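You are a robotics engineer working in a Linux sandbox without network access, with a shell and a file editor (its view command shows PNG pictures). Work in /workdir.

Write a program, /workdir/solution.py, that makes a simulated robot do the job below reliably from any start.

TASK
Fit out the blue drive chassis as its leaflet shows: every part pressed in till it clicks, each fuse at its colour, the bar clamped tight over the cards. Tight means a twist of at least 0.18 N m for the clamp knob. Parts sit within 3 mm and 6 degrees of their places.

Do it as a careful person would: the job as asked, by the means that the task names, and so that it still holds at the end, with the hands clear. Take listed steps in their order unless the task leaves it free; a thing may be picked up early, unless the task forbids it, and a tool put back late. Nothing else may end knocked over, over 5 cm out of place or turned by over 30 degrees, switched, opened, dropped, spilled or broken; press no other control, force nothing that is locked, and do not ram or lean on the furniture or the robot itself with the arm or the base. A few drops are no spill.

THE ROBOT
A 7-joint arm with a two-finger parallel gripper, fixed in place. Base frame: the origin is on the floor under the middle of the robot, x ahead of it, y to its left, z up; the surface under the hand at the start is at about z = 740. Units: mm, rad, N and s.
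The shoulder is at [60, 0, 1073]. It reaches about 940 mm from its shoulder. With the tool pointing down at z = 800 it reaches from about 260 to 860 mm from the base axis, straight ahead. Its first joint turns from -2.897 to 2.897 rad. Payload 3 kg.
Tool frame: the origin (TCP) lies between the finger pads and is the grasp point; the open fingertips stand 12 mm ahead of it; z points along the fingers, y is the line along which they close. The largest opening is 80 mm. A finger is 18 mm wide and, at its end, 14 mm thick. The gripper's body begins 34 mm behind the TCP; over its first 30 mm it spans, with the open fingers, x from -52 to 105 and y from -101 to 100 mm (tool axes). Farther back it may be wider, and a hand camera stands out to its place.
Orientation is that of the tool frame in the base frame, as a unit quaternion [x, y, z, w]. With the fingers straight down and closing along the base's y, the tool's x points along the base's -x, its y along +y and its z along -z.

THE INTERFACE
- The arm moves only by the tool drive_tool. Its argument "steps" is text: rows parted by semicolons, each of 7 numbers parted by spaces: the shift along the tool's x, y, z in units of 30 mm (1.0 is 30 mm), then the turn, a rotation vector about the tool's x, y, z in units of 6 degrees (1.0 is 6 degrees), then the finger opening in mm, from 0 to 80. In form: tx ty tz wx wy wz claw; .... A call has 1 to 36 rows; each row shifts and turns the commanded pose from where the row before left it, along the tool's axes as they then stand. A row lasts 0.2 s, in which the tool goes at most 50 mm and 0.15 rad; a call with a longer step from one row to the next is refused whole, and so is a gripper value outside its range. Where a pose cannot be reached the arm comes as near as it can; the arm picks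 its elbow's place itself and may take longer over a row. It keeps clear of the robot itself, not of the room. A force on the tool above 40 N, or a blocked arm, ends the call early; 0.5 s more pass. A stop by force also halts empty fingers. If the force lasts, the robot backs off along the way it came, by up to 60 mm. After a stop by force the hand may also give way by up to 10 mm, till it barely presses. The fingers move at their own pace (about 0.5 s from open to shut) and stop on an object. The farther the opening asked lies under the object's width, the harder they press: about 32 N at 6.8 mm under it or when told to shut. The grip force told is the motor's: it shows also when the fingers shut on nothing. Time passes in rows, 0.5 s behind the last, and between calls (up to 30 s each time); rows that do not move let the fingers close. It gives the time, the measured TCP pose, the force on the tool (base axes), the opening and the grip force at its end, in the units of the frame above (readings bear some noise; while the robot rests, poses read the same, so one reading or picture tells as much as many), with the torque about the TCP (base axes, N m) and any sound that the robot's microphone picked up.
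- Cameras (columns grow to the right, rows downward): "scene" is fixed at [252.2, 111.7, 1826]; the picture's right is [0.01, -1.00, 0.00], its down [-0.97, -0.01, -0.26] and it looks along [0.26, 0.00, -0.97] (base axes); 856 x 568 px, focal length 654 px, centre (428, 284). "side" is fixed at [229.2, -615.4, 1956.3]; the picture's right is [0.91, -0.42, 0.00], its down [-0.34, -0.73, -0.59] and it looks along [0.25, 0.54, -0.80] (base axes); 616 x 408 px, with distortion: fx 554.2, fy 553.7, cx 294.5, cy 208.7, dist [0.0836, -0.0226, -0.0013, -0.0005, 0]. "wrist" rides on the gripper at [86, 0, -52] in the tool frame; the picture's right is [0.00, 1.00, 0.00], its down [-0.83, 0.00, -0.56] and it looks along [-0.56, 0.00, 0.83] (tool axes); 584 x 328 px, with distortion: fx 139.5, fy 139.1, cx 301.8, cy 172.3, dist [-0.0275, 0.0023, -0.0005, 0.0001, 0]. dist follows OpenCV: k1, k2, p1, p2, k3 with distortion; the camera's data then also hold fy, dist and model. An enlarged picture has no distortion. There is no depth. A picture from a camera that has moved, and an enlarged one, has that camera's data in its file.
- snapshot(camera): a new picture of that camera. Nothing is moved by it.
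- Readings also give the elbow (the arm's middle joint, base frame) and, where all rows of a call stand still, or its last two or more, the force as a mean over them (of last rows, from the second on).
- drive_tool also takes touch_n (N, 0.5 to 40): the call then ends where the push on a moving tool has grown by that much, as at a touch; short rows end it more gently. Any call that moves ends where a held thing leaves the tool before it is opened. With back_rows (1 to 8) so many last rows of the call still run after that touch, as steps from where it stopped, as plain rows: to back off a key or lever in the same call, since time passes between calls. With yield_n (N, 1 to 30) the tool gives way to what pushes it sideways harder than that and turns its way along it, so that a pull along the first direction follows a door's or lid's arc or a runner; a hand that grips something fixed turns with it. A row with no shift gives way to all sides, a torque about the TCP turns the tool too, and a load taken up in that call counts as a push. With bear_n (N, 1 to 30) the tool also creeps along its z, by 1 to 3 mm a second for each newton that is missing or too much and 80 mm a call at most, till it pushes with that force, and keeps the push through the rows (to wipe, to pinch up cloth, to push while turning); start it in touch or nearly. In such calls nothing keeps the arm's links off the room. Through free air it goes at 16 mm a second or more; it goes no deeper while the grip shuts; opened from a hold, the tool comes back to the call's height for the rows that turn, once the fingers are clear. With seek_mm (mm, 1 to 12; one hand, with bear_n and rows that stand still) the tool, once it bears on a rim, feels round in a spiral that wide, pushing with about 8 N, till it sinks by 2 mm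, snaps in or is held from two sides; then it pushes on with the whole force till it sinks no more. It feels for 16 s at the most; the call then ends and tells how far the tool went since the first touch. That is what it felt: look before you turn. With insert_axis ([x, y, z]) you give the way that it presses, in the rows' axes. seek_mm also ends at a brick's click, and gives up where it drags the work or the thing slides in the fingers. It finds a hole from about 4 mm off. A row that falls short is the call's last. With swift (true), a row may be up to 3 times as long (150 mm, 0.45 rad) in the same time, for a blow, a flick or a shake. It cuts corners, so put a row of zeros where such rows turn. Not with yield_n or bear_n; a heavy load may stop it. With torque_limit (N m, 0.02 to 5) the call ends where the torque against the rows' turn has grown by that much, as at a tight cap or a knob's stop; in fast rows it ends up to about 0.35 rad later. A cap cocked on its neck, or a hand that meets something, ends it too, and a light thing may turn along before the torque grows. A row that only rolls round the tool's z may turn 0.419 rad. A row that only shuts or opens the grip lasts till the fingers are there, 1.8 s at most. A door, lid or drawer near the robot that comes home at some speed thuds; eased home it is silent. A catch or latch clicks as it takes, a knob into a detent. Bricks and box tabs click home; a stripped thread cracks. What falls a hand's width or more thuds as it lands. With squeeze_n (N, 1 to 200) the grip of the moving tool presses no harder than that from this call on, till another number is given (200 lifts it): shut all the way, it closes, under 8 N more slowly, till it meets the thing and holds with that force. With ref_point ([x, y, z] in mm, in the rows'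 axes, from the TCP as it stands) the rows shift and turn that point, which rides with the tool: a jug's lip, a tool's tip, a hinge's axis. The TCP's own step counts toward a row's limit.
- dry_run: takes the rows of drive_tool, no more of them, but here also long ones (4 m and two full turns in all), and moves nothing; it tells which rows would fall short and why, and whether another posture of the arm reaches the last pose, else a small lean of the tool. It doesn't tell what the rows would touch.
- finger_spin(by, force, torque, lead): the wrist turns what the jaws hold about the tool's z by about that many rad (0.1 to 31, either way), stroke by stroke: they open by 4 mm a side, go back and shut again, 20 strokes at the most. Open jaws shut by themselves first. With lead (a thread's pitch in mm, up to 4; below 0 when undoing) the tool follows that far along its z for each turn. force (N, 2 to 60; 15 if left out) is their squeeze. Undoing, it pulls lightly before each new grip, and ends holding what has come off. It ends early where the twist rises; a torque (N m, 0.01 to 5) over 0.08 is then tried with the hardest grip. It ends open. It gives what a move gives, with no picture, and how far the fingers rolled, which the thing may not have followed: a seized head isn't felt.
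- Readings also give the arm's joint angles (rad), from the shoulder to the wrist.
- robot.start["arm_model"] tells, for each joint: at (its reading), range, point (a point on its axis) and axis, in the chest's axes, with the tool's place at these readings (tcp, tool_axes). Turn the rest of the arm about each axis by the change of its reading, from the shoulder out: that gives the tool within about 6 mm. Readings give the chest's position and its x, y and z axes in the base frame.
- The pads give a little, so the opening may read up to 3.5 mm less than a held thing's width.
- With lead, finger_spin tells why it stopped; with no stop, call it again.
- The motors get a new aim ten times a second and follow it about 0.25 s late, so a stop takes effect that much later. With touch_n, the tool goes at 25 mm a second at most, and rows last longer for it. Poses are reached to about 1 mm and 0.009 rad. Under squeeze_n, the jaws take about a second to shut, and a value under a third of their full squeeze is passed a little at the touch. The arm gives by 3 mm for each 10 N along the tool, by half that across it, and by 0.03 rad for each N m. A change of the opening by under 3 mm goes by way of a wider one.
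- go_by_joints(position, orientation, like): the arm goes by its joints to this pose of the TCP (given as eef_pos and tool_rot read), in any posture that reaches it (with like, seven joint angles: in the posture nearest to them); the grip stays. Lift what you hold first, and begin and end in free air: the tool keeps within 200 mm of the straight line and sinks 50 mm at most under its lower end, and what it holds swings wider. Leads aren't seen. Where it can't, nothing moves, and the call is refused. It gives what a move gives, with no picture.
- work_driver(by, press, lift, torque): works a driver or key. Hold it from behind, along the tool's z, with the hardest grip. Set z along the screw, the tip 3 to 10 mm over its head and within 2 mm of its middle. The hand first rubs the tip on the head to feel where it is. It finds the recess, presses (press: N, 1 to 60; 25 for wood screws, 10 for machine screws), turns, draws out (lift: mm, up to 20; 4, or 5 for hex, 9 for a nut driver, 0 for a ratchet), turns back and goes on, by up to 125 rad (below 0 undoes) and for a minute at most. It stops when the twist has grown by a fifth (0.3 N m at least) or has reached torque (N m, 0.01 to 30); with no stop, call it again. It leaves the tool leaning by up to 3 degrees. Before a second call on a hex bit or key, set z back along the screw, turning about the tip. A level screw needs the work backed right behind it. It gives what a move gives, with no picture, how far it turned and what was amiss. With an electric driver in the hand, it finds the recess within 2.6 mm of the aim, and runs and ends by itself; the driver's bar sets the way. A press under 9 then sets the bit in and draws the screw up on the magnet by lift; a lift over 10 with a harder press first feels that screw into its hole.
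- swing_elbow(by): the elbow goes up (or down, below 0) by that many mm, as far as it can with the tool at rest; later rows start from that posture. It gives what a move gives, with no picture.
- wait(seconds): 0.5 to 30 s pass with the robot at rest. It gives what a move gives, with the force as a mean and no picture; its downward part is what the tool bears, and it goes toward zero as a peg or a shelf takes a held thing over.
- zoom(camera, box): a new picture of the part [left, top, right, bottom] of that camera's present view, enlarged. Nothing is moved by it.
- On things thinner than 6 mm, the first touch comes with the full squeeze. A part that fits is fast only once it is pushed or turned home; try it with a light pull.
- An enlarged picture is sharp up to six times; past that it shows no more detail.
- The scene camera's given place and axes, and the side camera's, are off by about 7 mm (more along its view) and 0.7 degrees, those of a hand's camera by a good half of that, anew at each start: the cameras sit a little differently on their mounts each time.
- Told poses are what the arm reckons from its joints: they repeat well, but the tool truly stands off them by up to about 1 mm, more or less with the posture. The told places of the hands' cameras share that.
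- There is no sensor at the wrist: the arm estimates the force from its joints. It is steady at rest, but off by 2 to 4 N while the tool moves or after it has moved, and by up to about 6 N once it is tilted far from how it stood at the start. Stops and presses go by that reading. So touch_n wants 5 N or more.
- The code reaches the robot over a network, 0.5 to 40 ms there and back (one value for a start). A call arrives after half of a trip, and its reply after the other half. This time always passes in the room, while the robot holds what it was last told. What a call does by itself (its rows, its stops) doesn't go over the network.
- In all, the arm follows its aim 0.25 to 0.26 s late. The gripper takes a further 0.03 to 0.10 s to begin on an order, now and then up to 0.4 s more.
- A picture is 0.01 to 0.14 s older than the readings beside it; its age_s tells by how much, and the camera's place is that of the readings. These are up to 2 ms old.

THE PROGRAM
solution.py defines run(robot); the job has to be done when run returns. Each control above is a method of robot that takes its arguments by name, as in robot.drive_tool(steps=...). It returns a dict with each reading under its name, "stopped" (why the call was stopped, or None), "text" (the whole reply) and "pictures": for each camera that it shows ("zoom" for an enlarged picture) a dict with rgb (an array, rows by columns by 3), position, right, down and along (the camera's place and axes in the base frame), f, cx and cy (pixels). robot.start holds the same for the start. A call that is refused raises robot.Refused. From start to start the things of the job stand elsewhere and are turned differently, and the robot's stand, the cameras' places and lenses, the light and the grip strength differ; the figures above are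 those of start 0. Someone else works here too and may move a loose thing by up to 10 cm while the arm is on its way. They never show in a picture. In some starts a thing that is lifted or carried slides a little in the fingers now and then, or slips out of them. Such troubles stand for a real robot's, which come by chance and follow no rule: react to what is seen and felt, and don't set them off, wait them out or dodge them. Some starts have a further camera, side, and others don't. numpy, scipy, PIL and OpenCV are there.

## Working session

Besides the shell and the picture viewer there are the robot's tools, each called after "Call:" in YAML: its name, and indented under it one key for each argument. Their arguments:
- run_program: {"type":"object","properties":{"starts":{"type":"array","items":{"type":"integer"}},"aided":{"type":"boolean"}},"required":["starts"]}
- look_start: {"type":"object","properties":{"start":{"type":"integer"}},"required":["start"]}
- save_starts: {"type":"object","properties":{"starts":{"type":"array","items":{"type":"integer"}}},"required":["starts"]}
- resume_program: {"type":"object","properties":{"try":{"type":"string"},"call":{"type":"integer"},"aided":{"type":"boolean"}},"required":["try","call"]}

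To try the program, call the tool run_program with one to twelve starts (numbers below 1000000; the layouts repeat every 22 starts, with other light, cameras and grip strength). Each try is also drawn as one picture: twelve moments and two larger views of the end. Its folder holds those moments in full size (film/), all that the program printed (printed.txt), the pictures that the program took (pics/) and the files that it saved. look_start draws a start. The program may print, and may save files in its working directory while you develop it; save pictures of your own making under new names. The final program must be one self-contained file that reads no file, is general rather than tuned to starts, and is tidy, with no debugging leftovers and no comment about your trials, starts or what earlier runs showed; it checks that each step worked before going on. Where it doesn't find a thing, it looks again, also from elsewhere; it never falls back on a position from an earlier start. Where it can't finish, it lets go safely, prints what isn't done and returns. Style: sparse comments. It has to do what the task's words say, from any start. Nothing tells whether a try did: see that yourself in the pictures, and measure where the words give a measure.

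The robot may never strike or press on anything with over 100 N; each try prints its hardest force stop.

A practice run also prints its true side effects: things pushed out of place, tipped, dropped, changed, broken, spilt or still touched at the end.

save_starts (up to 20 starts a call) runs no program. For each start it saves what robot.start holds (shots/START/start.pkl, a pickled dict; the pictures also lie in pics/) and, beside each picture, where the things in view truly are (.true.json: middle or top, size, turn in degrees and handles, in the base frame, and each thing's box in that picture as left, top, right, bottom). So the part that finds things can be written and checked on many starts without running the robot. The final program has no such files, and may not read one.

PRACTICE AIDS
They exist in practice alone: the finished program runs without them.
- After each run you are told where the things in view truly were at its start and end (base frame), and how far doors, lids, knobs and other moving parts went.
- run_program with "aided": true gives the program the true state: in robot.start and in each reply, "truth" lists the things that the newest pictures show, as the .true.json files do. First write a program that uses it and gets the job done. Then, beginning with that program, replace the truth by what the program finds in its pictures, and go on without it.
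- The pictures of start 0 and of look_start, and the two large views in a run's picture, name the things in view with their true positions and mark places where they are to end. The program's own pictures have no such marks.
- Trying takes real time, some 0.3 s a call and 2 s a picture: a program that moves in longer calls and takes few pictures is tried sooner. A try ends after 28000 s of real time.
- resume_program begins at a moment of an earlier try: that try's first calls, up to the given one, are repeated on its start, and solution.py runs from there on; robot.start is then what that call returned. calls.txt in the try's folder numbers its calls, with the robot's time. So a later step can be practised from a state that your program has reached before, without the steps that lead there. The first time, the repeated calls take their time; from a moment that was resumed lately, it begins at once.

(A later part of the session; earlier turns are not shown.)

```bash
cd /workdir; grep -n "" runs/045_start73/log.txt | sed -n 1,400p | cut -c1-200 | grep -v "^[0-9]*:# examine" | awk 'NR>60 && NR<190'
```

```text
63:715.1 [ -85.81 -312.31   27.75] tilt [-0.02 -8.89] yaw 90.2 err [-0.4  -0.66 -0.24] F [-3.6, -0.8, 1.7] Tz 0.06 w 43.2 38.0 q [-0.44, 0.654, 0.044, 2.051, 0.124, 0.298, -2.096] 
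64:717.2 [ -85.81 -312.41   27.85] tilt [-0.02 -8.89] yaw 90.2 err [-0.4  -0.76 -0.14] F [-4.1, -1.0, 1.9] Tz 0.07 w 42.4 37.8 q [-0.44, 0.654, 0.042, 2.049, 0.124, 0.3, -2.094] 
65:718.2 [ -85.41 -311.91   27.25] tilt [-0.02 -8.89] yaw 90.2 err [-0.   -0.26 -0.74] F [-0.8, -1.9, 1.3] Tz 0.04 w 50.2 0.1 q [-0.438, 0.656, 0.042, 2.049, 0.122, 0.3, -2.094] 
66:719.7 [ -90.34 -311.95   59.15] tilt [-0.02 -8.89] yaw 90.2 err [-0.   -0.34 -0.47] F [-1.7, -0.5, 1.1] Tz -0.01 w 50.2 0.1 q [-0.443, 0.571, 0.044, 2.089, 0.117, 0.344, -2.089] 
67:721.8 [ -67.96 -225.49  208.37] tilt [-0.21  0.03] yaw 89.9 err [-0.14  0.54 -0.28] F [-0.4, -1.2, 0.7] Tz 0.11 w 79.9 0.1 q [-0.262, 0.298, 0.009, 2.005, -0.005, 0.838, -1.815] 
68:723.6 [ -74.49 -350.58  172.45] tilt [-0.13  0.11] yaw 90.1 err [ 0.41 -0.28  0.14] F [-1.4, -0.3, 1.4] Tz -0.06 w 79.9 0.0 q [-0.41, 0.452, -0.038, 1.871, 0.021, 0.822, -2.03] 
69:726.2 [-125.38 -269.63  172.02] tilt [-0.16  0.06] yaw 30.1 err [-0.23 -0.41 -0.28] F [-0.8, -1.8, 0.7] Tz 0.02 w 79.9 0.1 q [-0.148, 0.258, -0.208, 2.183, 0.079, 0.707, -0.932] 
71:# found green fuse [ -78.64 -311.34   31.71] up [ 0.18 -0.01  0.98] yaw -4.62 merit 0.9
72:# tray [  -5.98 -263.9     0.26   -0.08    0.16    0.61] 0.88
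73:# REL [-75.18 -46.42  41.76  -1.04 -10.33  -5.26] 10.29
74:# plan green fuse [ -78.64 -311.34   31.71] cost 0.19 home True tilt 5.31 opening 20.9 [ 0.61  0.   -3.78]
75:735.2 [ -79.05 -311.1    74.95] tilt [-1.01 -5.06] yaw 175.6 err [ 0.2  -0.15 -0.01] F [-1.5, -1.1, 1.9] Tz 0.15 w 21.1 0.0 q [-0.621, 0.578, 0.222, 2.019, -0.211, 0.48, -3.32] 
76:# sight 15 green fuse [-0.45 -0.02 -0.03  0.44 -0.12  0.49] 81 0.95
77:736.0 [ -79.74 -310.83   60.45] tilt [-0.99 -5.07] yaw 176.1 err [-0.06  0.08 -0.4 ] F [-0.5, -1.5, 0.5] Tz 0.1 w 21.1 0.1 q [-0.618, 0.609, 0.215, 2.014, -0.223, 0.454, -3.321] 
78:737.5 [ -80.02 -310.68   38.45] tilt [-0.99 -5.07] yaw 176.1 err [-0.33  0.48 -0.12] F [-1.9, -2.3, 0.7] Tz 0.05 w 21.1 0.0 q [-0.607, 0.656, 0.201, 2.002, -0.241, 0.417, -3.307] 
79:738.6 [ -80.12 -310.78   38.75] tilt [-0.53 -5.08] yaw 175.9 err [-0.43  0.38  0.18] F [-2.2, -1.4, 2.6] Tz -0.06 w 8.4 37.8 q [-0.618, 0.658, 0.211, 1.998, -0.232, 0.422, -3.318] 
80:740.2 [ -80.24 -311.13   60.35] tilt [-0.76 -5.19] yaw 176.1 err [-0.54  0.03 -0.22] F [0.2, -0.3, -3.4] Tz -0.08 w 8.4 37.9 q [-0.63, 0.609, 0.225, 2.016, -0.229, 0.452, -3.32] 
81:741.1 [ -80.04 -311.03   60.45] tilt [-0.76 -5.19] yaw 176.2 err [-0.34  0.13 -0.12] F [-0.3, -1.2, -2.1] Tz -0.02 w 8.4 38.0 q [-0.628, 0.609, 0.225, 2.016, -0.229, 0.452, -3.32] 
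82:# in hand 16 green fuse [-0.04  0.1  -0.84 -0.18  0.84  0.05] merit 0.82 moved 1.12
83:# tray 0.76 0.05
84:743.4 [ -80.13 -310.58   40.05] tilt [-0.44 -5.77] yaw 176.1 err [-0.   0.2  1.3] F [-1.9, -1.2, -0.5] Tz 0.1 w 8.4 38.1 q [-0.628, 0.656, 0.218, 2.007, -0.239, 0.41, -3.316] 
85:744.3 [ -80.02 -310.58   38.85] tilt [-0.99 -5.18] yaw 176.1 err [0.1 0.2 0.1] F [-1.1, -2.8, 0.8] Tz 0.1 w 12.4 0.1 q [-0.614, 0.656, 0.206, 2.002, -0.248, 0.415, -3.304] 
86:745.9 [ -80.05 -310.21   68.45] tilt [-0.99 -5.18] yaw 176.1 err [0.05 0.24 0.29] F [-1.1, -1.6, 1.9] Tz 0.03 w 12.4 0.0 q [-0.635, 0.592, 0.234, 2.021, -0.232, 0.463, -3.314] 
87:747.8 [-145.22 -267.57  211.2 ] tilt [-0.07  0.17] yaw 150.0 err [0.68 0.02 0.35] F [-0.5, -1.7, -0.3] Tz -0.01 w 79.9 0.0 q [-0.621, 0.14, 0.26, 2.231, -0.051, 0.78, -2.946] 
88:749.6 [ -90.36 -375.29  174.99] tilt [0.07 0.25] yaw 150.0 err [ 0.48 -0.08  0.49] F [-1.4, -0.7, 0.3] Tz 0.05 w 79.9 0.0 q [-0.67, 0.449, 0.192, 1.88, -0.113, 0.829, -3.039] 
89:751.2 [ -28.89 -267.32  174.6 ] tilt [0.07 0.25] yaw 150.0 err [-0.18  0.27  0.09] F [-1.5, -1.1, -0.2] Tz 0.04 w 79.9 0.1 q [-0.511, 0.496, 0.236, 1.81, -0.147, 0.857, -2.826] 
90:# confirm green fuse [ -78.96 -310.79   33.76] 0.84
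91:# found green fuse [ -79.05 -309.97   32.85] up [ 0.19 -0.01  0.98] yaw -4.44 merit 0.84
92:# tray [  -6.02 -262.95    0.35   -0.13    0.08    0.38] 0.79
93:# REL [-75.4  -46.31  42.85  -1.14 -10.81  -4.88] 10.86
94:757.7 [ -68.74 -310.32   61.96] tilt [ 0.9  12.09] yaw -4.3 err [-0.49  0.64  0.06] F [-1.2, -1.6, 0.3] Tz 0.07 w 15.1 0.0 q [-0.124, 0.733, -0.278, 1.717, 0.161, 0.925, -0.384] 
95:759.6 [ -68.52 -310.58   31.46] tilt [ 0.9  12.09] yaw -4.3 err [-0.09  0.14 -0.46] F [-1.5, -1.5, 0.9] Tz 0.05 w 15.1 0.2 q [-0.136, 0.794, -0.262, 1.698, 0.173, 0.883, -0.387] 
96:761.3 [ -68.52 -310.89   30.56] tilt [ 0.79 11.98] yaw -4.4 err [-0.26  0.07  3.66] F [-6.6, 1.0, 11.0] Tz 0.1 w 15.1 0.1 q [-0.136, 0.796, -0.262, 1.698, 0.173, 0.88, -0.387] 
97:762.5 [ -67.62 -311.19   30.56] tilt [ 0.77 11.86] yaw -4.3 err [ 0.64 -0.23  3.66] F [-3.1, -0.5, 10.0] Tz 0.11 w 8.4 37.8 q [-0.136, 0.796, -0.262, 1.7, 0.173, 0.874, -0.387] 
98:765.6 [ -58.42 -311.47   31.77] tilt [ 3.23 44.64] yaw -4.4 err [1.71 0.13 4.13] F [1.8, -0.2, 7.7] Tz 0.07 w 8.4 38.6 q [-0.225, 1.405, -0.269, 0.567, 0.058, 1.941, -0.3] 
99:767.2 [ -58.62 -311.57   31.87] tilt [ 3.28 44.63] yaw -4.6 err [1.51 0.03 4.23] F [-0.8, -1.2, 0.0] Tz -0.04 w 14.6 0.0 q [-0.225, 1.401, -0.269, 0.572, 0.058, 1.937, -0.3] 
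100:768.9 [ -60.64 -311.11   62.87] tilt [ 3.24 44.79] yaw -4.5 err [-0.52  0.5   0.23] F [-0.9, -1.4, 0.0] Tz -0.25 w 14.6 0.0 q [-0.201, 1.278, -0.276, 0.73, 0.049, 1.909, -0.311] 
101:771.7 [ -68.74 -310.72   61.36] tilt [ 1.13 12.08] yaw -4.3 err [-0.49  0.23 -0.54] F [-1.8, -1.4, 0.6] Tz -0.02 w 14.6 0.1 q [-0.145, 0.73, -0.255, 1.717, 0.147, 0.923, -0.379] 
102:773.6 [ -68.42 -311.18   31.76] tilt [ 1.13 12.08] yaw -4.3 err [ 0.01 -0.31  0.05] F [-0.4, -1.3, 0.6] Tz 0.06 w 14.6 0.0 q [-0.155, 0.791, -0.243, 1.7, 0.157, 0.881, -0.38] 
103:775.2 [ -68.72 -311.09   30.66] tilt [ 0.81 11.86] yaw -4.7 err [-0.46 -0.13  3.76] F [-5.6, -1.1, 9.3] Tz 0.02 w 14.3 0.0 q [-0.152, 0.791, -0.244, 1.703, 0.157, 0.873, -0.375] 
104:776.3 [ -67.82 -311.19   30.66] tilt [ 0.78 11.75] yaw -4.4 err [ 0.44 -0.23  3.76] F [-3.3, 0.0, 9.7] Tz 0.07 w 8.4 38.0 q [-0.154, 0.791, -0.244, 1.703, 0.157, 0.869, -0.377] 
105:779.4 [ -59.12 -310.57   31.77] tilt [ 3.51 44.52] yaw -4.6 err [1.01 1.03 4.13] F [1.2, -0.8, 9.3] Tz -0.15 w 8.4 38.3 q [-0.223, 1.375, -0.255, 0.62, 0.047, 1.916, -0.297] 
106:780.8 [ -59.22 -310.47   31.87] tilt [ 3.51 44.52] yaw -4.6 err [0.91 1.13 4.23] F [-1.8, -0.4, -0.4] Tz -0.11 w 14.3 0.1 q [-0.223, 1.372, -0.255, 0.627, 0.047, 1.913, -0.297] 
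107:782.5 [ -60.34 -311.8    63.07] tilt [ 3.54 45.03] yaw -4.6 err [-0.22 -0.2   0.43] F [-1.5, -2.1, 0.3] Tz -0.3 w 14.6 0.0 q [-0.213, 1.293, -0.26, 0.695, 0.037, 1.93, -0.307] 
108:784.9 [  34.43 -311.26  212.15] tilt [-0.24  0.18] yaw 0.3 err [-0.57  0.93  0.35] F [-0.6, -0.4, -0.1] Tz 0.05 w 79.7 0.1 q [-0.171, 0.674, -0.213, 1.408, 0.147, 1.079, -0.412] 
109:786.7 [ -79.81 -249.67  175.42] tilt [-0.24  0.18] yaw 0.3 err [-0.1   0.39 -0.03] F [-1.7, -0.9, 1.5] Tz -0.02 w 79.7 0.0 q [-0.08, 0.347, -0.223, 2.039, 0.105, 0.768, -0.37] 
110:788.7 [ -45.36 -377.44  175.33] tilt [-0.02 -0.02] yaw 30.2 err [ 0.14 -0.52 -0.12] F [-0.6, 0.1, 0.5] Tz -0.01 w 79.7 0.1 q [-0.328, 0.559, -0.157, 1.695, 0.106, 0.899, -1.056] 
112:793.0 [ -37.34 -372.89  148.03] tilt [6.19 3.59] yaw 120.2 err [-0.05 -0.18  0.35] F [-0.1, -0.3, 1.5] Tz -0.09 w 79.7 0.0 q [-0.572, 0.668, 0.129, 1.562, -0.012, 1.023, -2.555] 
113:795.2 [   5.84 -270.34  148.93] tilt [-2.34 10.18] yaw 152.3 err [-0.97  0.69 -0.09] F [-0.7, -1.6, 0.1] Tz -0.01 w 79.7 0.0 q [-0.419, 0.717, 0.194, 1.471, -0.232, 1.138, -2.803] 
115:# found green fuse [ -79.12 -309.04   29.26] up [ 0. -0.  1.] yaw -1.42 merit 0.89
116:# tray [  -6.42 -262.69    0.39   -0.1     0.1    -0.01] 0.82
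117:# REL [-72.78 -46.41  39.41  -0.06  -0.21  -1.4 ] 0.2
118:802.3 [ -70.44 -309.62   61.56] tilt [ 0.12 12.01] yaw -1.3 err [-0.41 -0.32 -0.34] F [-0.7, -1.0, 0.8] Tz 0.08 w 14.9 0.0 q [-0.112, 0.728, -0.286, 1.733, 0.155, 0.909, -0.431] 
119:804.2 [ -70.42 -309.49   31.46] tilt [ 0.12 12.01] yaw -1.3 err [-0.24 -0.08 -0.32] F [1.0, -1.0, 0.6] Tz 0.17 w 14.9 0.1 q [-0.124, 0.787, -0.271, 1.717, 0.168, 0.866, -0.435] 
120:805.7 [ -70.52 -309.79   30.96] tilt [ 0.12 11.88] yaw -1.3 err [-0.49 -0.49  4.06] F [-3.8, -0.1, 10.4] Tz 0.05 w 14.9 0.1 q [-0.124, 0.789, -0.271, 1.717, 0.168, 0.862, -0.435] 
121:806.9 [ -70.12 -310.09   30.96] tilt [ 0.12 11.88] yaw -1.3 err [-0.09 -0.79  4.06] F [-1.5, -2.4, 9.8] Tz 0.02 w 8.4 38.1 q [-0.126, 0.789, -0.271, 1.716, 0.168, 0.864, -0.435] 
122:810.0 [ -61.02 -309.78   31.77] tilt [ 0.78 44.76] yaw -1.5 err [ 0.86 -0.27  4.12] F [-1.8, -1.5, 9.4] Tz -0.2 w 8.4 37.9 q [-0.182, 1.321, -0.29, 0.733, 0.04, 1.854, -0.347] 
123:811.6 [ -60.92 -309.38   31.76] tilt [ 0.97 44.97] yaw -1.4 err [0.96 0.13 4.12] F [-1.5, -0.4, 0.1] Tz -0.09 w 14.6 0.0 q [-0.183, 1.325, -0.288, 0.724, 0.04, 1.861, -0.347] 
124:813.3 [ -62.34 -310.21   62.97] tilt [ 0.97 44.86] yaw -1.4 err [-0.47 -0.71  0.32] F [-1.2, -1.1, -0.3] Tz -0.25 w 14.6 0.0 q [-0.169, 1.237, -0.295, 0.812, 0.031, 1.862, -0.358] 
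125:816.1 [ -70.84 -309.62   61.96] tilt [ 0.13 12.12] yaw -1.4 err [-0.81 -0.32  0.06] F [-0.9, -0.8, 0.5] Tz 0.0 w 14.6 0.0 q [-0.127, 0.723, -0.269, 1.733, 0.136, 0.911, -0.417] 
126:818.0 [ -70.62 -309.49   31.86] tilt [ 0.13 12.12] yaw -1.4 err [-0.3  -0.08 -0.06] F [-1.5, -1.2, 0.5] Tz 0.12 w 14.6 0.0 q [-0.138, 0.784, -0.255, 1.717, 0.147, 0.867, -0.419] 
127:819.7 [ -70.52 -309.69   30.56] tilt [ 0.12 12.01] yaw -1.3 err [-0.49 -0.39  3.66] F [-4.7, -0.9, 11.2] Tz 0.06 w 14.6 0.4 q [-0.141, 0.785, -0.251, 1.717, 0.148, 0.862, -0.422] 
128:820.8 [ -70.22 -309.79   30.66] tilt [ 0.13 11.88] yaw -1.4 err [-0.19 -0.49  3.76] F [-5.1, 0.4, 11.9] Tz 0.09 w 8.4 38.1 q [-0.141, 0.785, -0.251, 1.717, 0.15, 0.86, -0.422] 
129:824.0 [ -61.52 -310.08   31.77] tilt [ 0.74 44.97] yaw -1.4 err [ 0.36 -0.58  4.12] F [-1.6, -1.7, 10.0] Tz -0.27 w 8.4 37.9 q [-0.188, 1.321, -0.276, 0.731, 0.024, 1.855, -0.344] 
130:825.5 [ -61.52 -309.98   31.87] tilt [ 0.74 45.01] yaw -1.4 err [ 0.36 -0.48  4.22] F [-0.8, -1.3, -0.4] Tz -0.16 w 14.6 0.0 q [-0.188, 1.325, -0.274, 0.726, 0.024, 1.861, -0.344] 
131:827.3 [ -62.64 -309.81   62.46] tilt [ 0.74 45.01] yaw -1.4 err [-0.77 -0.31 -0.18] F [-0.6, -1.2, -0.4] Tz -0.27 w 14.6 0.0 q [-0.175, 1.237, -0.281, 0.812, 0.016, 1.862, -0.353] 
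132:829.6 [  32.83 -309.67  211.44] tilt [-0.01  0.07] yaw -0.2 err [-0.42  0.29 -0.36] F [-2.0, -0.5, 1.4] Tz 0.03 w 79.7 0.1 q [-0.157, 0.667, -0.229, 1.424, 0.161, 1.072, -0.412] 
133:831.4 [ -81.81 -248.28  175.01] tilt [-0.13  0.07] yaw -0.2 err [-0.36 -0.45 -0.44] F [-0.6, -1.3, 0.7] Tz 0.01 w 79.7 0.0 q [-0.063, 0.344, -0.239, 2.049, 0.117, 0.763, -0.368] 
134:833.4 [ -47.26 -374.84  174.82] tilt [0.09 0.01] yaw 29.6 err [-0.02 -0.16 -0.62] F [-0.5, -0.4, 1.7] Tz -0.01 w 79.7 0.0 q [-0.311, 0.553, -0.173, 1.705, 0.119, 0.895, -1.051] 
136:837.7 [ -39.85 -372.19  147.82] tilt [6.  3.7] yaw 120.0 err [ 0.04  0.26 -0.24] F [-1.7, -1.3, 1.1] Tz 0.06 w 79.7 0.1 q [-0.56, 0.66, 0.113, 1.574, -0.005, 1.018, -2.56] 
137:839.9 [   4.04 -270.54  149.73] tilt [-2.46 10.1 ] yaw 152.2 err [-0.18  0.23  0.33] F [-0.6, -2.3, -0.1] Tz -0.04 w 79.7 0.1 q [-0.408, 0.709, 0.18, 1.482, -0.222, 1.131, -2.806] 
139:# found green fuse [ -78.83 -308.91   29.48] up [ 0.   -0.01  1.  ] yaw -1.45 merit 0.89
140:# tray [  -6.25 -262.65    0.49   -0.07    0.11    0.01] 0.82
141:# REL [-72.68 -46.25  39.55  -0.23  -0.19  -1.46] 0.31
142:847.0 [ -69.64 -310.12   60.56] tilt [ 0.16 12.01] yaw -1.7 err [ 0.1  -0.92 -1.34] F [0.2, -1.4, 0.7] Tz 0.0 w 14.3 0.1 q [-0.101, 0.733, -0.298, 1.73, 0.166, 0.911, -0.431] 
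143:849.0 [ -69.62 -309.59   30.86] tilt [ 0.16 12.01] yaw -1.7 err [ 0.09 -0.07 -0.57] F [-0.2, -1.6, 2.7] Tz 0.04 w 14.3 0.0 q [-0.113, 0.792, -0.283, 1.714, 0.176, 0.867, -0.435] 
144:850.5 [ -69.62 -309.59   30.76] tilt [ 0.14 11.89] yaw -1.6 err [ 0.13 -0.39  3.86] F [-5.1, -0.6, 11.5] Tz 0.07 w 14.6 0.5 q [-0.115, 0.792, -0.281, 1.714, 0.178, 0.866, -0.436] 
145:851.6 [ -69.22 -309.39   30.86] tilt [ 0.14 11.77] yaw -1.6 err [ 0.53 -0.19  3.96] F [-2.6, -2.2, 10.5] Tz 0.05 w 8.4 37.9 q [-0.115, 0.791, -0.279, 1.716, 0.18, 0.862, -0.436] 
146:854.8 [ -60.52 -308.78   31.76] tilt [ 0.68 44.72] yaw -1.2 err [1.07 0.63 4.12] F [-3.7, -1.1, 5.5] Tz -0.02 w 8.4 37.7 q [-0.178, 1.323, -0.297, 0.733, 0.047, 1.854, -0.349] 
147:856.3 [ -60.52 -308.68   31.76] tilt [ 0.85 44.86] yaw -1.4 err [1.07 0.73 4.12] F [-1.5, -0.9, 1.1] Tz -0.1 w 14.6 0.2 q [-0.18, 1.326, -0.297, 0.724, 0.047, 1.861, -0.349] 
148:858.1 [ -61.95 -309.41   62.36] tilt [ 0.85 44.86] yaw -1.4 err [-0.36 -0.   -0.28] F [-2.0, -1.3, -0.8] Tz -0.19 w 14.6 0.0 q [-0.164, 1.239, -0.304, 0.812, 0.037, 1.861, -0.36] 
149:860.8 [ -69.64 -309.02   60.96] tilt [ 0.38 12.23] yaw -1.6 err [ 0.1   0.18 -0.94] F [-2.3, -0.9, 0.9] Tz -0.02 w 14.6 0.1 q [-0.12, 0.73, -0.276, 1.728, 0.148, 0.916, -0.422] 
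150:862.8 [ -70.12 -309.19   30.96] tilt [ 0.38 12.23] yaw -1.6 err [-0.41 -0.05 -0.61] F [-0.7, -0.4, 1.2] Tz 0.02 w 14.6 0.0 q [-0.133, 0.789, -0.262, 1.712, 0.161, 0.873, -0.426] 
151:864.3 [ -70.02 -309.19   30.66] tilt [ 0.26 12.12] yaw -1.6 err [-0.27  0.01  3.76] F [-4.6, 0.5, 10.1] Tz 0.02 w 14.3 0.1 q [-0.131, 0.789, -0.262, 1.712, 0.159, 0.869, -0.424] 
152:865.4 [ -69.62 -309.39   30.66] tilt [ 0.15 11.89] yaw -1.7 err [ 0.13 -0.19  3.76] F [-3.2, -1.6, 8.8] Tz -0.01 w 8.4 38.5 q [-0.133, 0.789, -0.262, 1.714, 0.161, 0.866, -0.424] 
153:868.5 [ -61.02 -308.78   31.76] tilt [ 0.94 44.5 ] yaw -1.6 err [0.57 0.63 4.12] F [-1.9, -1.2, 8.0] Tz -0.07 w 8.4 38.2 q [-0.183, 1.314, -0.281, 0.745, 0.037, 1.847, -0.34] 
154:870.1 [ -61.02 -308.68   31.86] tilt [ 0.94 44.5 ] yaw -1.6 err [0.57 0.73 4.22] F [-1.8, -1.2, 0.9] Tz -0.08 w 14.6 0.0 q [-0.182, 1.309, -0.281, 0.752, 0.037, 1.843, -0.34] 
155:871.9 [ -62.05 -308.61   62.66] tilt [ 0.84 45.12] yaw -1.6 err [-0.46  0.8   0.02] F [-1.6, -1.1, -0.2] Tz -0.2 w 14.6 0.1 q [-0.173, 1.243, -0.286, 0.801, 0.026, 1.869, -0.351] 
156:874.2 [  33.13 -309.56  211.84] tilt [0.1  0.07] yaw -0.2 err [-0.41  0.3   0.04] F [-1.1, -0.9, 1.1] Tz -0.06 w 79.9 0.2 q [-0.152, 0.67, -0.237, 1.419, 0.171, 1.077, -0.417] 
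157:876.0 [ -81.51 -247.98  174.81] tilt [0.1  0.07] yaw -0.3 err [-0.35 -0.25 -0.64] F [-1.2, -0.3, 1.7] Tz 0.05 w 79.9 0.1 q [-0.056, 0.346, -0.248, 2.046, 0.124, 0.766, -0.375] 
158:878.0 [ -47.46 -374.64  174.92] tilt [-0.24 -0.08] yaw 30.1 err [-0.51 -0.06 -0.52] F [-1.0, -2.0, -0.4] Tz 0.05 w 79.9 0.0 q [-0.302, 0.552, -0.182, 1.712, 0.12, 0.887, -1.058] 
160:882.4 [ -39.14 -372.19  147.42] tilt [5.94 3.33] yaw 119.8 err [ 0.01  0.03 -0.62] F [-1.9, -0.8, 1.2] Tz 0.02 w 79.9 0.1 q [-0.557, 0.658, 0.108, 1.58, 0.002, 1.007, -2.557] 
161:884.6 [   5.54 -270.64  148.43] tilt [-2.58 10.14] yaw 152.1 err [ 0.6  -0.09 -0.95] F [-2.0, 0.0, 0.9] Tz 0.02 w 79.9 0.0 q [-0.401, 0.714, 0.173, 1.477, -0.222, 1.131, -2.805] 
163:# found green fuse [ -79.07 -308.68   29.54] up [0.   0.01 1.  ] yaw 179.07 merit 0.88
164:# tray [  -6.42 -262.63    0.51   -0.06    0.11   -0.08] 0.82
165:# REL [-72.65 -46.14  39.59  -0.16   0.35 178.23] 0.29
166:891.8 [ -70.14 -309.02   60.96] tilt [ 0.18 11.77] yaw -0.9 err [-0.15 -0.14 -0.94] F [-0.9, -2.0, 0.8] Tz -0.01 w 15.1 0.2 q [-0.099, 0.728, -0.3, 1.738, 0.169, 0.904, -0.449] 
167:893.7 [ -70.32 -308.69   30.96] tilt [ 0.19 11.88] yaw -0.9 err [-0.27  0.24 -0.62] F [-1.9, -1.8, 0.5] Tz 0.02 w 15.1 0.1 q [-0.11, 0.789, -0.284, 1.721, 0.182, 0.862, -0.45] 
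168:895.2 [ -70.22 -308.79   30.66] tilt [ 0.07 11.66] yaw -0.9 err [-0.22  0.09  3.75] F [-5.4, -0.4, 10.6] Tz 0.02 w 14.9 0.1 q [-0.11, 0.789, -0.284, 1.721, 0.182, 0.859, -0.45] 
169:896.3 [ -69.72 -309.19   30.96] tilt [ 0.07 11.88] yaw -0.9 err [ 0.28 -0.3   4.06] F [-4.4, -0.8, 10.8] Tz 0.01 w 8.4 38.0 q [-0.11, 0.792, -0.284, 1.716, 0.18, 0.864, -0.447] 
170:899.5 [ -61.12 -308.68   31.66] tilt [ 0.64 44.97] yaw -1.1 err [0.72 0.34 4.02] F [-2.6, -0.1, 10.0] Tz -0.15 w 8.4 37.8 q [-0.175, 1.326, -0.302, 0.728, 0.049, 1.859, -0.354] 
171:901.0 [ -61.12 -308.68   31.66] tilt [ 0.59 44.97] yaw -1.0 err [0.72 0.34 4.02] F [-1.0, -1.3, 1.4] Tz -0.08 w 14.6 0.0 q [-0.176, 1.328, -0.302, 0.724, 0.049, 1.862, -0.356] 
172:902.8 [ -62.35 -308.91   61.66] tilt [ 0.59 45.12] yaw -1.0 err [-0.5   0.1  -0.98] F [-0.6, -1.7, -1.0] Tz -0.16 w 14.6 0.1 q [-0.161, 1.241, -0.307, 0.812, 0.038, 1.862, -0.365] 
173:905.5 [ -70.75 -308.62   61.05] tilt [ 0.2  12.01] yaw -1.0 err [-0.75  0.26 -0.85] F [-1.4, -0.2, 0.7] Tz -0.13 w 14.6 0.1 q [-0.115, 0.724, -0.279, 1.737, 0.15, 0.906, -0.433] 
174:907.5 [ -70.32 -308.69   31.06] tilt [ 0.2  12.01] yaw -1.0 err [-0.06  0.1  -0.55] F [-0.4, -0.6, 0.5] Tz 0.08 w 14.6 0.1 q [-0.127, 0.785, -0.265, 1.719, 0.162, 0.864, -0.436] 
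175:909.0 [ -70.32 -308.69   30.66] tilt [ 0.08 11.88] yaw -1.0 err [-0.32  0.19  3.75] F [-4.7, 1.0, 10.0] Tz 0.05 w 14.3 0.1 q [-0.127, 0.787, -0.265, 1.719, 0.162, 0.86, -0.435] 
176:910.1 [ -69.82 -308.89   30.76] tilt [ 0.08 11.77] yaw -1.0 err [ 0.18 -0.01  3.85] F [-4.8, 0.9, 12.6] Tz 0.15 w 8.4 38.0 q [-0.127, 0.785, -0.265, 1.721, 0.162, 0.857, -0.435] 
177:913.3 [ -61.12 -308.68   31.56] tilt [ 0.59 44.61] yaw -1.0 err [0.72 0.34 3.92] F [0.2, -1.6, 8.5] Tz -0.12 w 8.4 37.6 q [-0.178, 1.309, -0.286, 0.756, 0.035, 1.841, -0.351] 
178:914.8 [ -61.12 -308.58   31.56] tilt [ 0.59 44.61] yaw -1.0 err [0.72 0.44 3.92] F [-0.6, -1.4, 0.0] Tz -0.12 w 14.6 0.1 q [-0.178, 1.307, -0.286, 0.759, 0.035, 1.84, -0.351] 
179:916.6 [ -62.75 -308.81   62.46] tilt [ 0.59 45.12] yaw -1.0 err [-0.9   0.21 -0.18] F [-1.4, -2.2, -0.2] Tz -0.28 w 14.6 0.1 q [-0.168, 1.236, -0.291, 0.815, 0.024, 1.862, -0.361] 
180:918.9 [  32.23 -309.27  212.04] tilt [-0.01  0.18] yaw 0.2 err [-1.06  0.19  0.24] F [-1.7, -1.7, 0.9] Tz 0.14 w 79.9 0.0 q [-0.145, 0.667, -0.243, 1.424, 0.171, 1.075, -0.422] 
181:920.7 [ -81.91 -247.08  175.21] tilt [-0.13 -0.05] yaw 0.1 err [-0.5   0.24 -0.24] F [-0.1, -1.2, 0.4] Tz 0.02 w 79.9 0.1 q [-0.047, 0.342, -0.255, 2.053, 0.122, 0.761, -0.375] 
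182:922.7 [ -47.67 -373.94  175.02] tilt [0.09 0.01] yaw 29.7 err [-0.46  0.23 -0.43] F [-1.0, 0.0, 0.6] Tz -0.01 w 79.9 0.0 q [-0.298, 0.552, -0.187, 1.71, 0.127, 0.894, -1.056] 
184:# found green fuse [ -77.71 -308.78   29.67] up [ 0.02 -0.    1.  ] yaw 0.0 merit 0.62
185:# tray [  -6.5  -262.73    0.51    0.04    0.16   -0.13] 0.88
186:# REL [-71.38 -46.16  39.74  -0.21  -1.03   0.14] 0.89
187:926.3 [ -68.55 -309.02   61.56] tilt [-0.03 11.89] yaw 0.1 err [-0.07 -0.21 -0.34] F [-0.6, -2.5, -0.3] Tz -0.03 w 15.1 0.2 q [-0.106, 0.731, -0.29, 1.728, 0.155, 0.911, -0.452] 
188:928.2 [ -67.82 -309.28   32.06] tilt [-0.03 11.89] yaw 0.1 err [ 0.68 -0.4   0.28] F [-0.8, -1.0, 0.2] Tz 0.1 w 15.1 0.1 q [-0.119, 0.791, -0.274, 1.709, 0.168, 0.869, -0.454] 
189:929.7 [ -67.62 -309.49   30.56] tilt [-0.13 11.89] yaw -0.1 err [ 0.86 -0.67  3.66] F [-5.1, 1.0, 10.8] Tz 0.08 w 14.9 0.1 q [-0.119, 0.794, -0.274, 1.707, 0.168, 0.866, -0.454] 
190:930.5 [ -67.12 -309.49   30.66] tilt [-0.13 11.89] yaw -0.1 err [ 1.36 -0.67  3.76] F [-2.3, -2.2, 0.6] Tz -0.04 w 8.4 38.2 q [-0.119, 0.794, -0.274, 1.707, 0.168, 0.867, -0.454] stops so far: 1, 
191:933.6 [ -59.32 -308.27   31.86] tilt [-0.27 44.62] yaw 0.0 err [1.   0.54 4.22] F [-1.7, 0.9, 9.8] Tz 0.02 w 8.4 37.6 q [-0.171, 1.319, -0.295, 0.74, 0.035, 1.845, -0.365] stops so far: 1, the har
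192:935.2 [ -59.42 -308.37   31.86] tilt [-0.2  44.72] yaw 0.1 err [0.9  0.44 4.22] F [-3.5, -1.1, -0.6] Tz -0.11 w 14.3 0.2 q [-0.173, 1.321, -0.297, 0.737, 0.035, 1.848, -0.367] stops so far: 1, the
193:937.0 [ -60.55 -308.21   62.56] tilt [-0.2  44.72] yaw 0.1 err [-0.23  0.6  -0.08] F [-1.3, -1.9, -0.9] Tz -0.15 w 14.6 0.1 q [-0.157, 1.234, -0.302, 0.822, 0.024, 1.85, -0.377] stops so far: 1, t
194:939.7 [ -68.65 -308.22   61.36] tilt [ 0.09 11.77] yaw 0.1 err [-0.17  0.59 -0.55] F [-1.8, -0.8, 1.1] Tz 0.04 w 14.6 0.1 q [-0.126, 0.724, -0.269, 1.733, 0.141, 0.904, -0.443] stops so far: 1, th
195:941.6 [ -69.02 -309.19   31.66] tilt [ 0.09 11.89] yaw 0.1 err [-0.48 -0.58 -0.05] F [-1.0, -0.9, -0.1] Tz 0.08 w 14.6 0.2 q [-0.136, 0.785, -0.255, 1.716, 0.15, 0.862, -0.447] stops so far: 1, th
196:943.2 [ -69.02 -308.99   30.46] tilt [-0.03 11.77] yaw 0.1 err [-0.54 -0.18  3.56] F [-4.5, 1.5, 9.4] Tz 0.07 w 14.3 0.1 q [-0.136, 0.787, -0.255, 1.717, 0.15, 0.857, -0.445] stops so far: 1, the 
197:944.3 [ -68.52 -309.19   30.56] tilt [-0.13 11.54] yaw -0.1 err [-0.04 -0.38  3.66] F [-3.9, -1.3, 8.5] Tz -0.03 w 8.4 37.6 q [-0.136, 0.787, -0.255, 1.717, 0.15, 0.855, -0.443] stops so far: 1, t
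198:947.4 [ -59.52 -308.37   31.76] tilt [-0.32 44.62] yaw 0.1 err [0.8  0.44 4.12] F [-3.3, -0.5, 10.0] Tz -0.14 w 8.4 38.2 q [-0.176, 1.314, -0.281, 0.747, 0.021, 1.84, -0.361] stops so far: 1, the 
199:949.0 [ -59.32 -308.37   31.76] tilt [-0.37 44.72] yaw 0.3 err [1.   0.44 4.12] F [-0.9, -1.6, 0.8] Tz -0.23 w 14.6 0.0 q [-0.176, 1.316, -0.281, 0.744, 0.021, 1.843, -0.363] stops so far: 1, the 
```

```bash
cd /workdir; cat src/50_arm.py
```

```text
# ---------------------------------------------------------------- the arm

class Linkage:
    """The arm's joints, to foresee what it can reach and where its links will be."""

    def __init__(self, start):
        model = start["arm_model"]
        chest = pose(np.transpose(start["chest axes"]), start["chest position"])
        self.rest = np.array(model["at"])
        self.low, self.high = np.transpose(model["range"])
        self.points = apply(chest, model["point"])
        self.axes = unit(np.array(model["axis"]) @ chest[:3, :3].T)
        self.tool = chest @ pose(Rotation.from_matrix(np.transpose(model["tool_axes"])).as_matrix(), model["tcp"])
        wrist = apply(inv(self.tool), self.points[5])
        self.wrist_depth, self.wrist_radius = -wrist[2], norm(wrist[:2])
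        stretched = [self.forward(np.r_[self.rest[:3], bend, self.rest[4:]])[1] for bend in np.arange(.2, .9, .05)]
        self.reach = max(norm(points[5] - points[1]) for points in stretched)

    def slack(self, tools):
        """How much reach the arm has to spare, at best, in poses in the base frame."""
        way = apply(tools, -self.wrist_depth * Z) - self.points[1]
        along = (way * tools[:, :3, 2]).sum(1)
        return self.reach - np.hypot(along, np.sqrt((way ** 2).sum(1) - along ** 2) - self.wrist_radius)

    def forward(self, joints):
        turns = Rotation.from_rotvec(self.axes * (joints - self.rest)[:, None]).as_matrix()
        links = pose(turns, self.points - np.einsum("nij,nj->ni", turns, self.points))
        for i in range(1, 7):
            links[i] = links[i - 1] @ links[i]
        points = np.einsum("nij,nj->ni", links[:, :3, :3], self.points) + links[:, :3, 3]
        return links[6] @ self.tool, points, np.einsum("nij,nj->ni", links[:, :3, :3], self.axes)

    def elbow_up(self, target):
        """Rough joint angles for a pose in the base frame."""
        azimuth, middle = np.arctan2(target[1, 3], target[0, 3]), (self.low[6] + self.high[6]) / 2
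        roll = middle + wrap(azimuth - np.radians(bearing(target)[1]) - middle)
        return np.array([azimuth, .5, 0, 1.7, 0, .9, roll])

    def yaw_between(self, joints, start, target):
        """About how many degrees to turn from start to target, so that the last joint keeps off its stops."""
        first, last = self.elbow_up(start), self.elbow_up(target)
        return np.degrees(joints[6] + last[0] - first[0] - last[6])

    def solve(self, target, joints=None, rounds=12):
        """Joint angles for a pose in the base frame, or None; with no joints given, elbow up."""
        centring = .3 if joints is None else 0
        if joints is None:
            joints, rounds = self.elbow_up(target), 30
        for _ in range(rounds):
            tool, points, axes = self.forward(joints)
            error = np.r_[(target - tool)[:3, 3] / 300, untwist(target @ inv(tool))[3:]]
            if norm(error) < .002:
                return joints
            rates = np.vstack([np.cross(axes, tool[:3, 3] - points).T / 300, axes.T])
            back = rates.T @ inv(rates @ rates.T + 1e-3 * np.eye(6))
            wish = np.array([0, 0, -centring * joints[2], 0, 0, 0, 0])
            step = back @ error + min(1, 20 * norm(error)) * (wish - back @ rates @ wish)
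            joints = joints + step * min(1, .4 / abs(step).max())
            joints = np.clip(joints, self.low + (.08, .08, .08, .42, .08, .1, .1), self.high - .1)
        return None

    def balls(self, joints):
        """Centres and radii of spheres round the wrist and the forearm."""
        _, points, axes = self.forward(joints)
        places = [(0, 0, 62), (90, 0, 60), (85, 90, 52), (70, 170, 55), (0, 260, 68)]
        return [(points[5] + side * axes[5] - back * axes[4], radius) for side, back, radius in places]


def bearing(T):
    """A tool pose as its swing away from straight down and its yaw in degrees."""
    tilt = swing(-Z, T[:3, 2])
    return tilt, heading(-(spin(-tilt) @ T)[:3, 0])


def between(A, B, mm=42., degrees=7.5, about=0.):
    """Poses from A (left out) to B, a row apart at the most, turning the way round that is nearest to about."""
    (tilt_a, yaw_a), (tilt_b, yaw_b) = bearing(A), bearing(B)
    yaw = about + (yaw_b - yaw_a - about + 180) % 360 - 180
    way = (B - A)[:3, 3]
    count = int(max(norm(way) / mm, (abs(yaw) + np.degrees(norm(tilt_b - tilt_a))) / degrees)) + 1
    return [shift(*(A[:3, 3] + t * way)) @ spin(tilt_a + t * (tilt_b - tilt_a)) @ turn(Z, yaw_a + t * yaw) @ DOWN
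            for t in np.arange(1, count + 1) / count]


class Arm:
    """Drives the robot in the chassis frame and keeps track of the commanded pose."""

    def __init__(self, robot):
        self.robot, self.reading = robot, robot.start
        self.linkage = Linkage(robot.start)
        self.camera = Picture(robot.start["pictures"]["wrist"])
        self.frame, self.lens = np.eye(4), np.eye(4)
        self.aim = self.tool
        self.mount = inv(self.tool) @ self.camera.told
        self.opening = self.width
        self.snapped, self.popped, self.bumps = False, False, 0

    @property
    def tool(self):
        rotation = Rotation.from_quat(self.reading["tool_rot"]).as_matrix()
        return inv(self.frame) @ pose(rotation, self.reading["eef_pos"])

    @property
    def width(self):
        return self.reading["gripper_width"]

    @property
    def force(self):
        return np.array(self.reading["ft_force"])

    @property
    def joints(self):
        return np.array(self.reading["joint angles"])

    def set_frame(self, frame, lens):
        self.aim = inv(frame) @ self.frame @ self.aim
        self.frame, self.lens = frame, lens

    def take(self, reply):
        self.reading = reply
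        self.snapped |= any(sound in reply["text"] for sound in ("snap", "click"))
        self.popped |= "pop" in reply["text"]
        self.bumps += "passed its limit" in (reply["stopped"] or "")
        extra = [l for l in reply["text"].split("\n") if not l.startswith(("time_s", "eef_pos", "tool_rot", "ft_", "mean force", "gripper_", "joint", "elbow", "chest"))]  #dbg
        LOG.append(f"{reply['time_s']} {self.tool[:3, 3]} tilt {np.degrees(bearing(self.tool)[0][:2])} yaw {bearing(self.tool)[1]:.1f} err {(self.tool - self.aim)[:3, 3]} F {reply['ft_force']} Tz {reply['ft_torque'][2]} w {self.width} {reply['gripper_force']} q {reply['joint angles']} {' '.join(extra)}")  #dbg
        return reply["stopped"]

    def drive(self, path, **options):
        """Goes through the poses, one row each, and tells why it stopped early, if it did."""
        for first in range(0, len(path), 36):
            start, rows = self.aim, []
            for target in path[first:first + 36]:
                step = untwist(inv(self.aim) @ target)
                rows.append([*step[:3] / 30, *np.degrees(step[3:]) / 6, self.opening])
                self.aim = target
            steps = ";".join(" ".join(f"{value:.5f}" for value in row) for row in rows)
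            try:
                stopped = self.take(self.robot.drive_tool(steps=steps, **options))
            except self.robot.Refused as refusal:
                self.aim = start
                raise Trouble(f"a move was refused ({refusal})")
            if not stopped and "out of reach" in self.reading["text"] and self.miss(self.aim) > 3:
                stopped = "stopped at the end of its reach"
            if stopped:
                way = unit((self.aim - start)[:3, 3])
                on_line = shift(*way * (way @ (self.tool - self.aim)[:3, 3])) @ self.aim
                self.aim = on_line if "row's line" in stopped and np.allclose(start[:3, :3], self.aim[:3, :3]) else self.tool
                return stopped
        return None

    def miss(self, target):
        """How far the tool is from a pose; a degree counts as a mm."""
        way = untwist(inv(target) @ self.tool)
        return norm(np.r_[way[:3], np.degrees(way[3:])])

    def resync(self):
        """In free air, draws the reckoned command towards the measured pose, allowing for friction."""
        way = untwist(inv(self.aim) @ self.tool)
        self.aim = self.aim @ twist(np.r_[.35 * way[:3], unit(way[3:]) * max(0, norm(way[3:]) - .009)])

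    def raise_elbow(self):
        if abs(self.joints[2]) > .3:
            with suppress(self.robot.Refused):
                self.take(self.robot.swing_elbow(by=150))

    def turn_shoulder(self):
        """Takes up the usual posture for the present pose; the arm is less exact in its mirror image."""
        goal = self.frame @ self.aim
        like = self.linkage.solve(goal)
        if like is not None:
            with suppress(self.robot.Refused):
                orientation = Rotation.from_matrix(goal[:3, :3]).as_quat().tolist()
                if self.take(self.robot.go_by_joints(position=goal[:3, 3].tolist(), orientation=orientation, like=like.tolist())):
                    self.aim = self.tool

    def move(self, target, mm=42., **options):
        return self.drive(between(self.aim, target, mm), **options)

    def nudge(self, way, mm=42., **options):
        return self.move(shift(*way) @ self.aim, mm, **options)

    def grip(self, opening, **options):
        self.opening = float(np.clip(opening, 0, 80))
        return self.drive([self.aim] * 2, **options)

    def settle(self, target, tip=(0, 0, 0), within=.3, degrees=.5):
        """Brings a point of the tool exactly to its place, against the joints' friction."""
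        for _ in range(7):
            miss = apply(target, tip) - apply(self.tool, tip)
            twisted = untwist(inv(self.tool) @ target)[3:]
            straight = np.degrees(norm(twisted)) < degrees
            if norm(miss * (1, 1, .5)) < within and straight or norm((self.tool - self.aim)[:3, 3]) > 3:
                return
            turned = self.aim if straight else self.aim @ shift(*tip) @ spin(.6 * twisted) @ inv(shift(*tip))
            if self.move(shift(*.6 * miss * min(1, 5 / norm(miss))) @ turned):
                return

    def photograph(self, point, zoom):
        """An enlarged picture of the hand camera, round a point."""
        self.camera.T = self.tool @ self.mount @ self.lens
        half = self.camera.size / 2 / zoom
        middle = np.clip(self.camera.project(np.asarray(point, float)), half, self.camera.size - half)
        box = [round(float(value), 1) for value in (*middle - half, *middle + half)]
        picture = Picture(self.robot.zoom(camera="wrist", box=box)["pictures"]["zoom"])
        picture.T = inv(self.frame) @ picture.told @ self.lens
        picture.tool = picture.T @ inv(self.mount @ self.lens)
        picture.hand = finger_shape(round(self.width)).placed(picture.tool) + PALM.placed(picture.tool)[:1]
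        picture.number = len(SHOTS); SHOTS.append((picture.told, picture.T, picture.tool, self.width))  #dbg
        return picture
```

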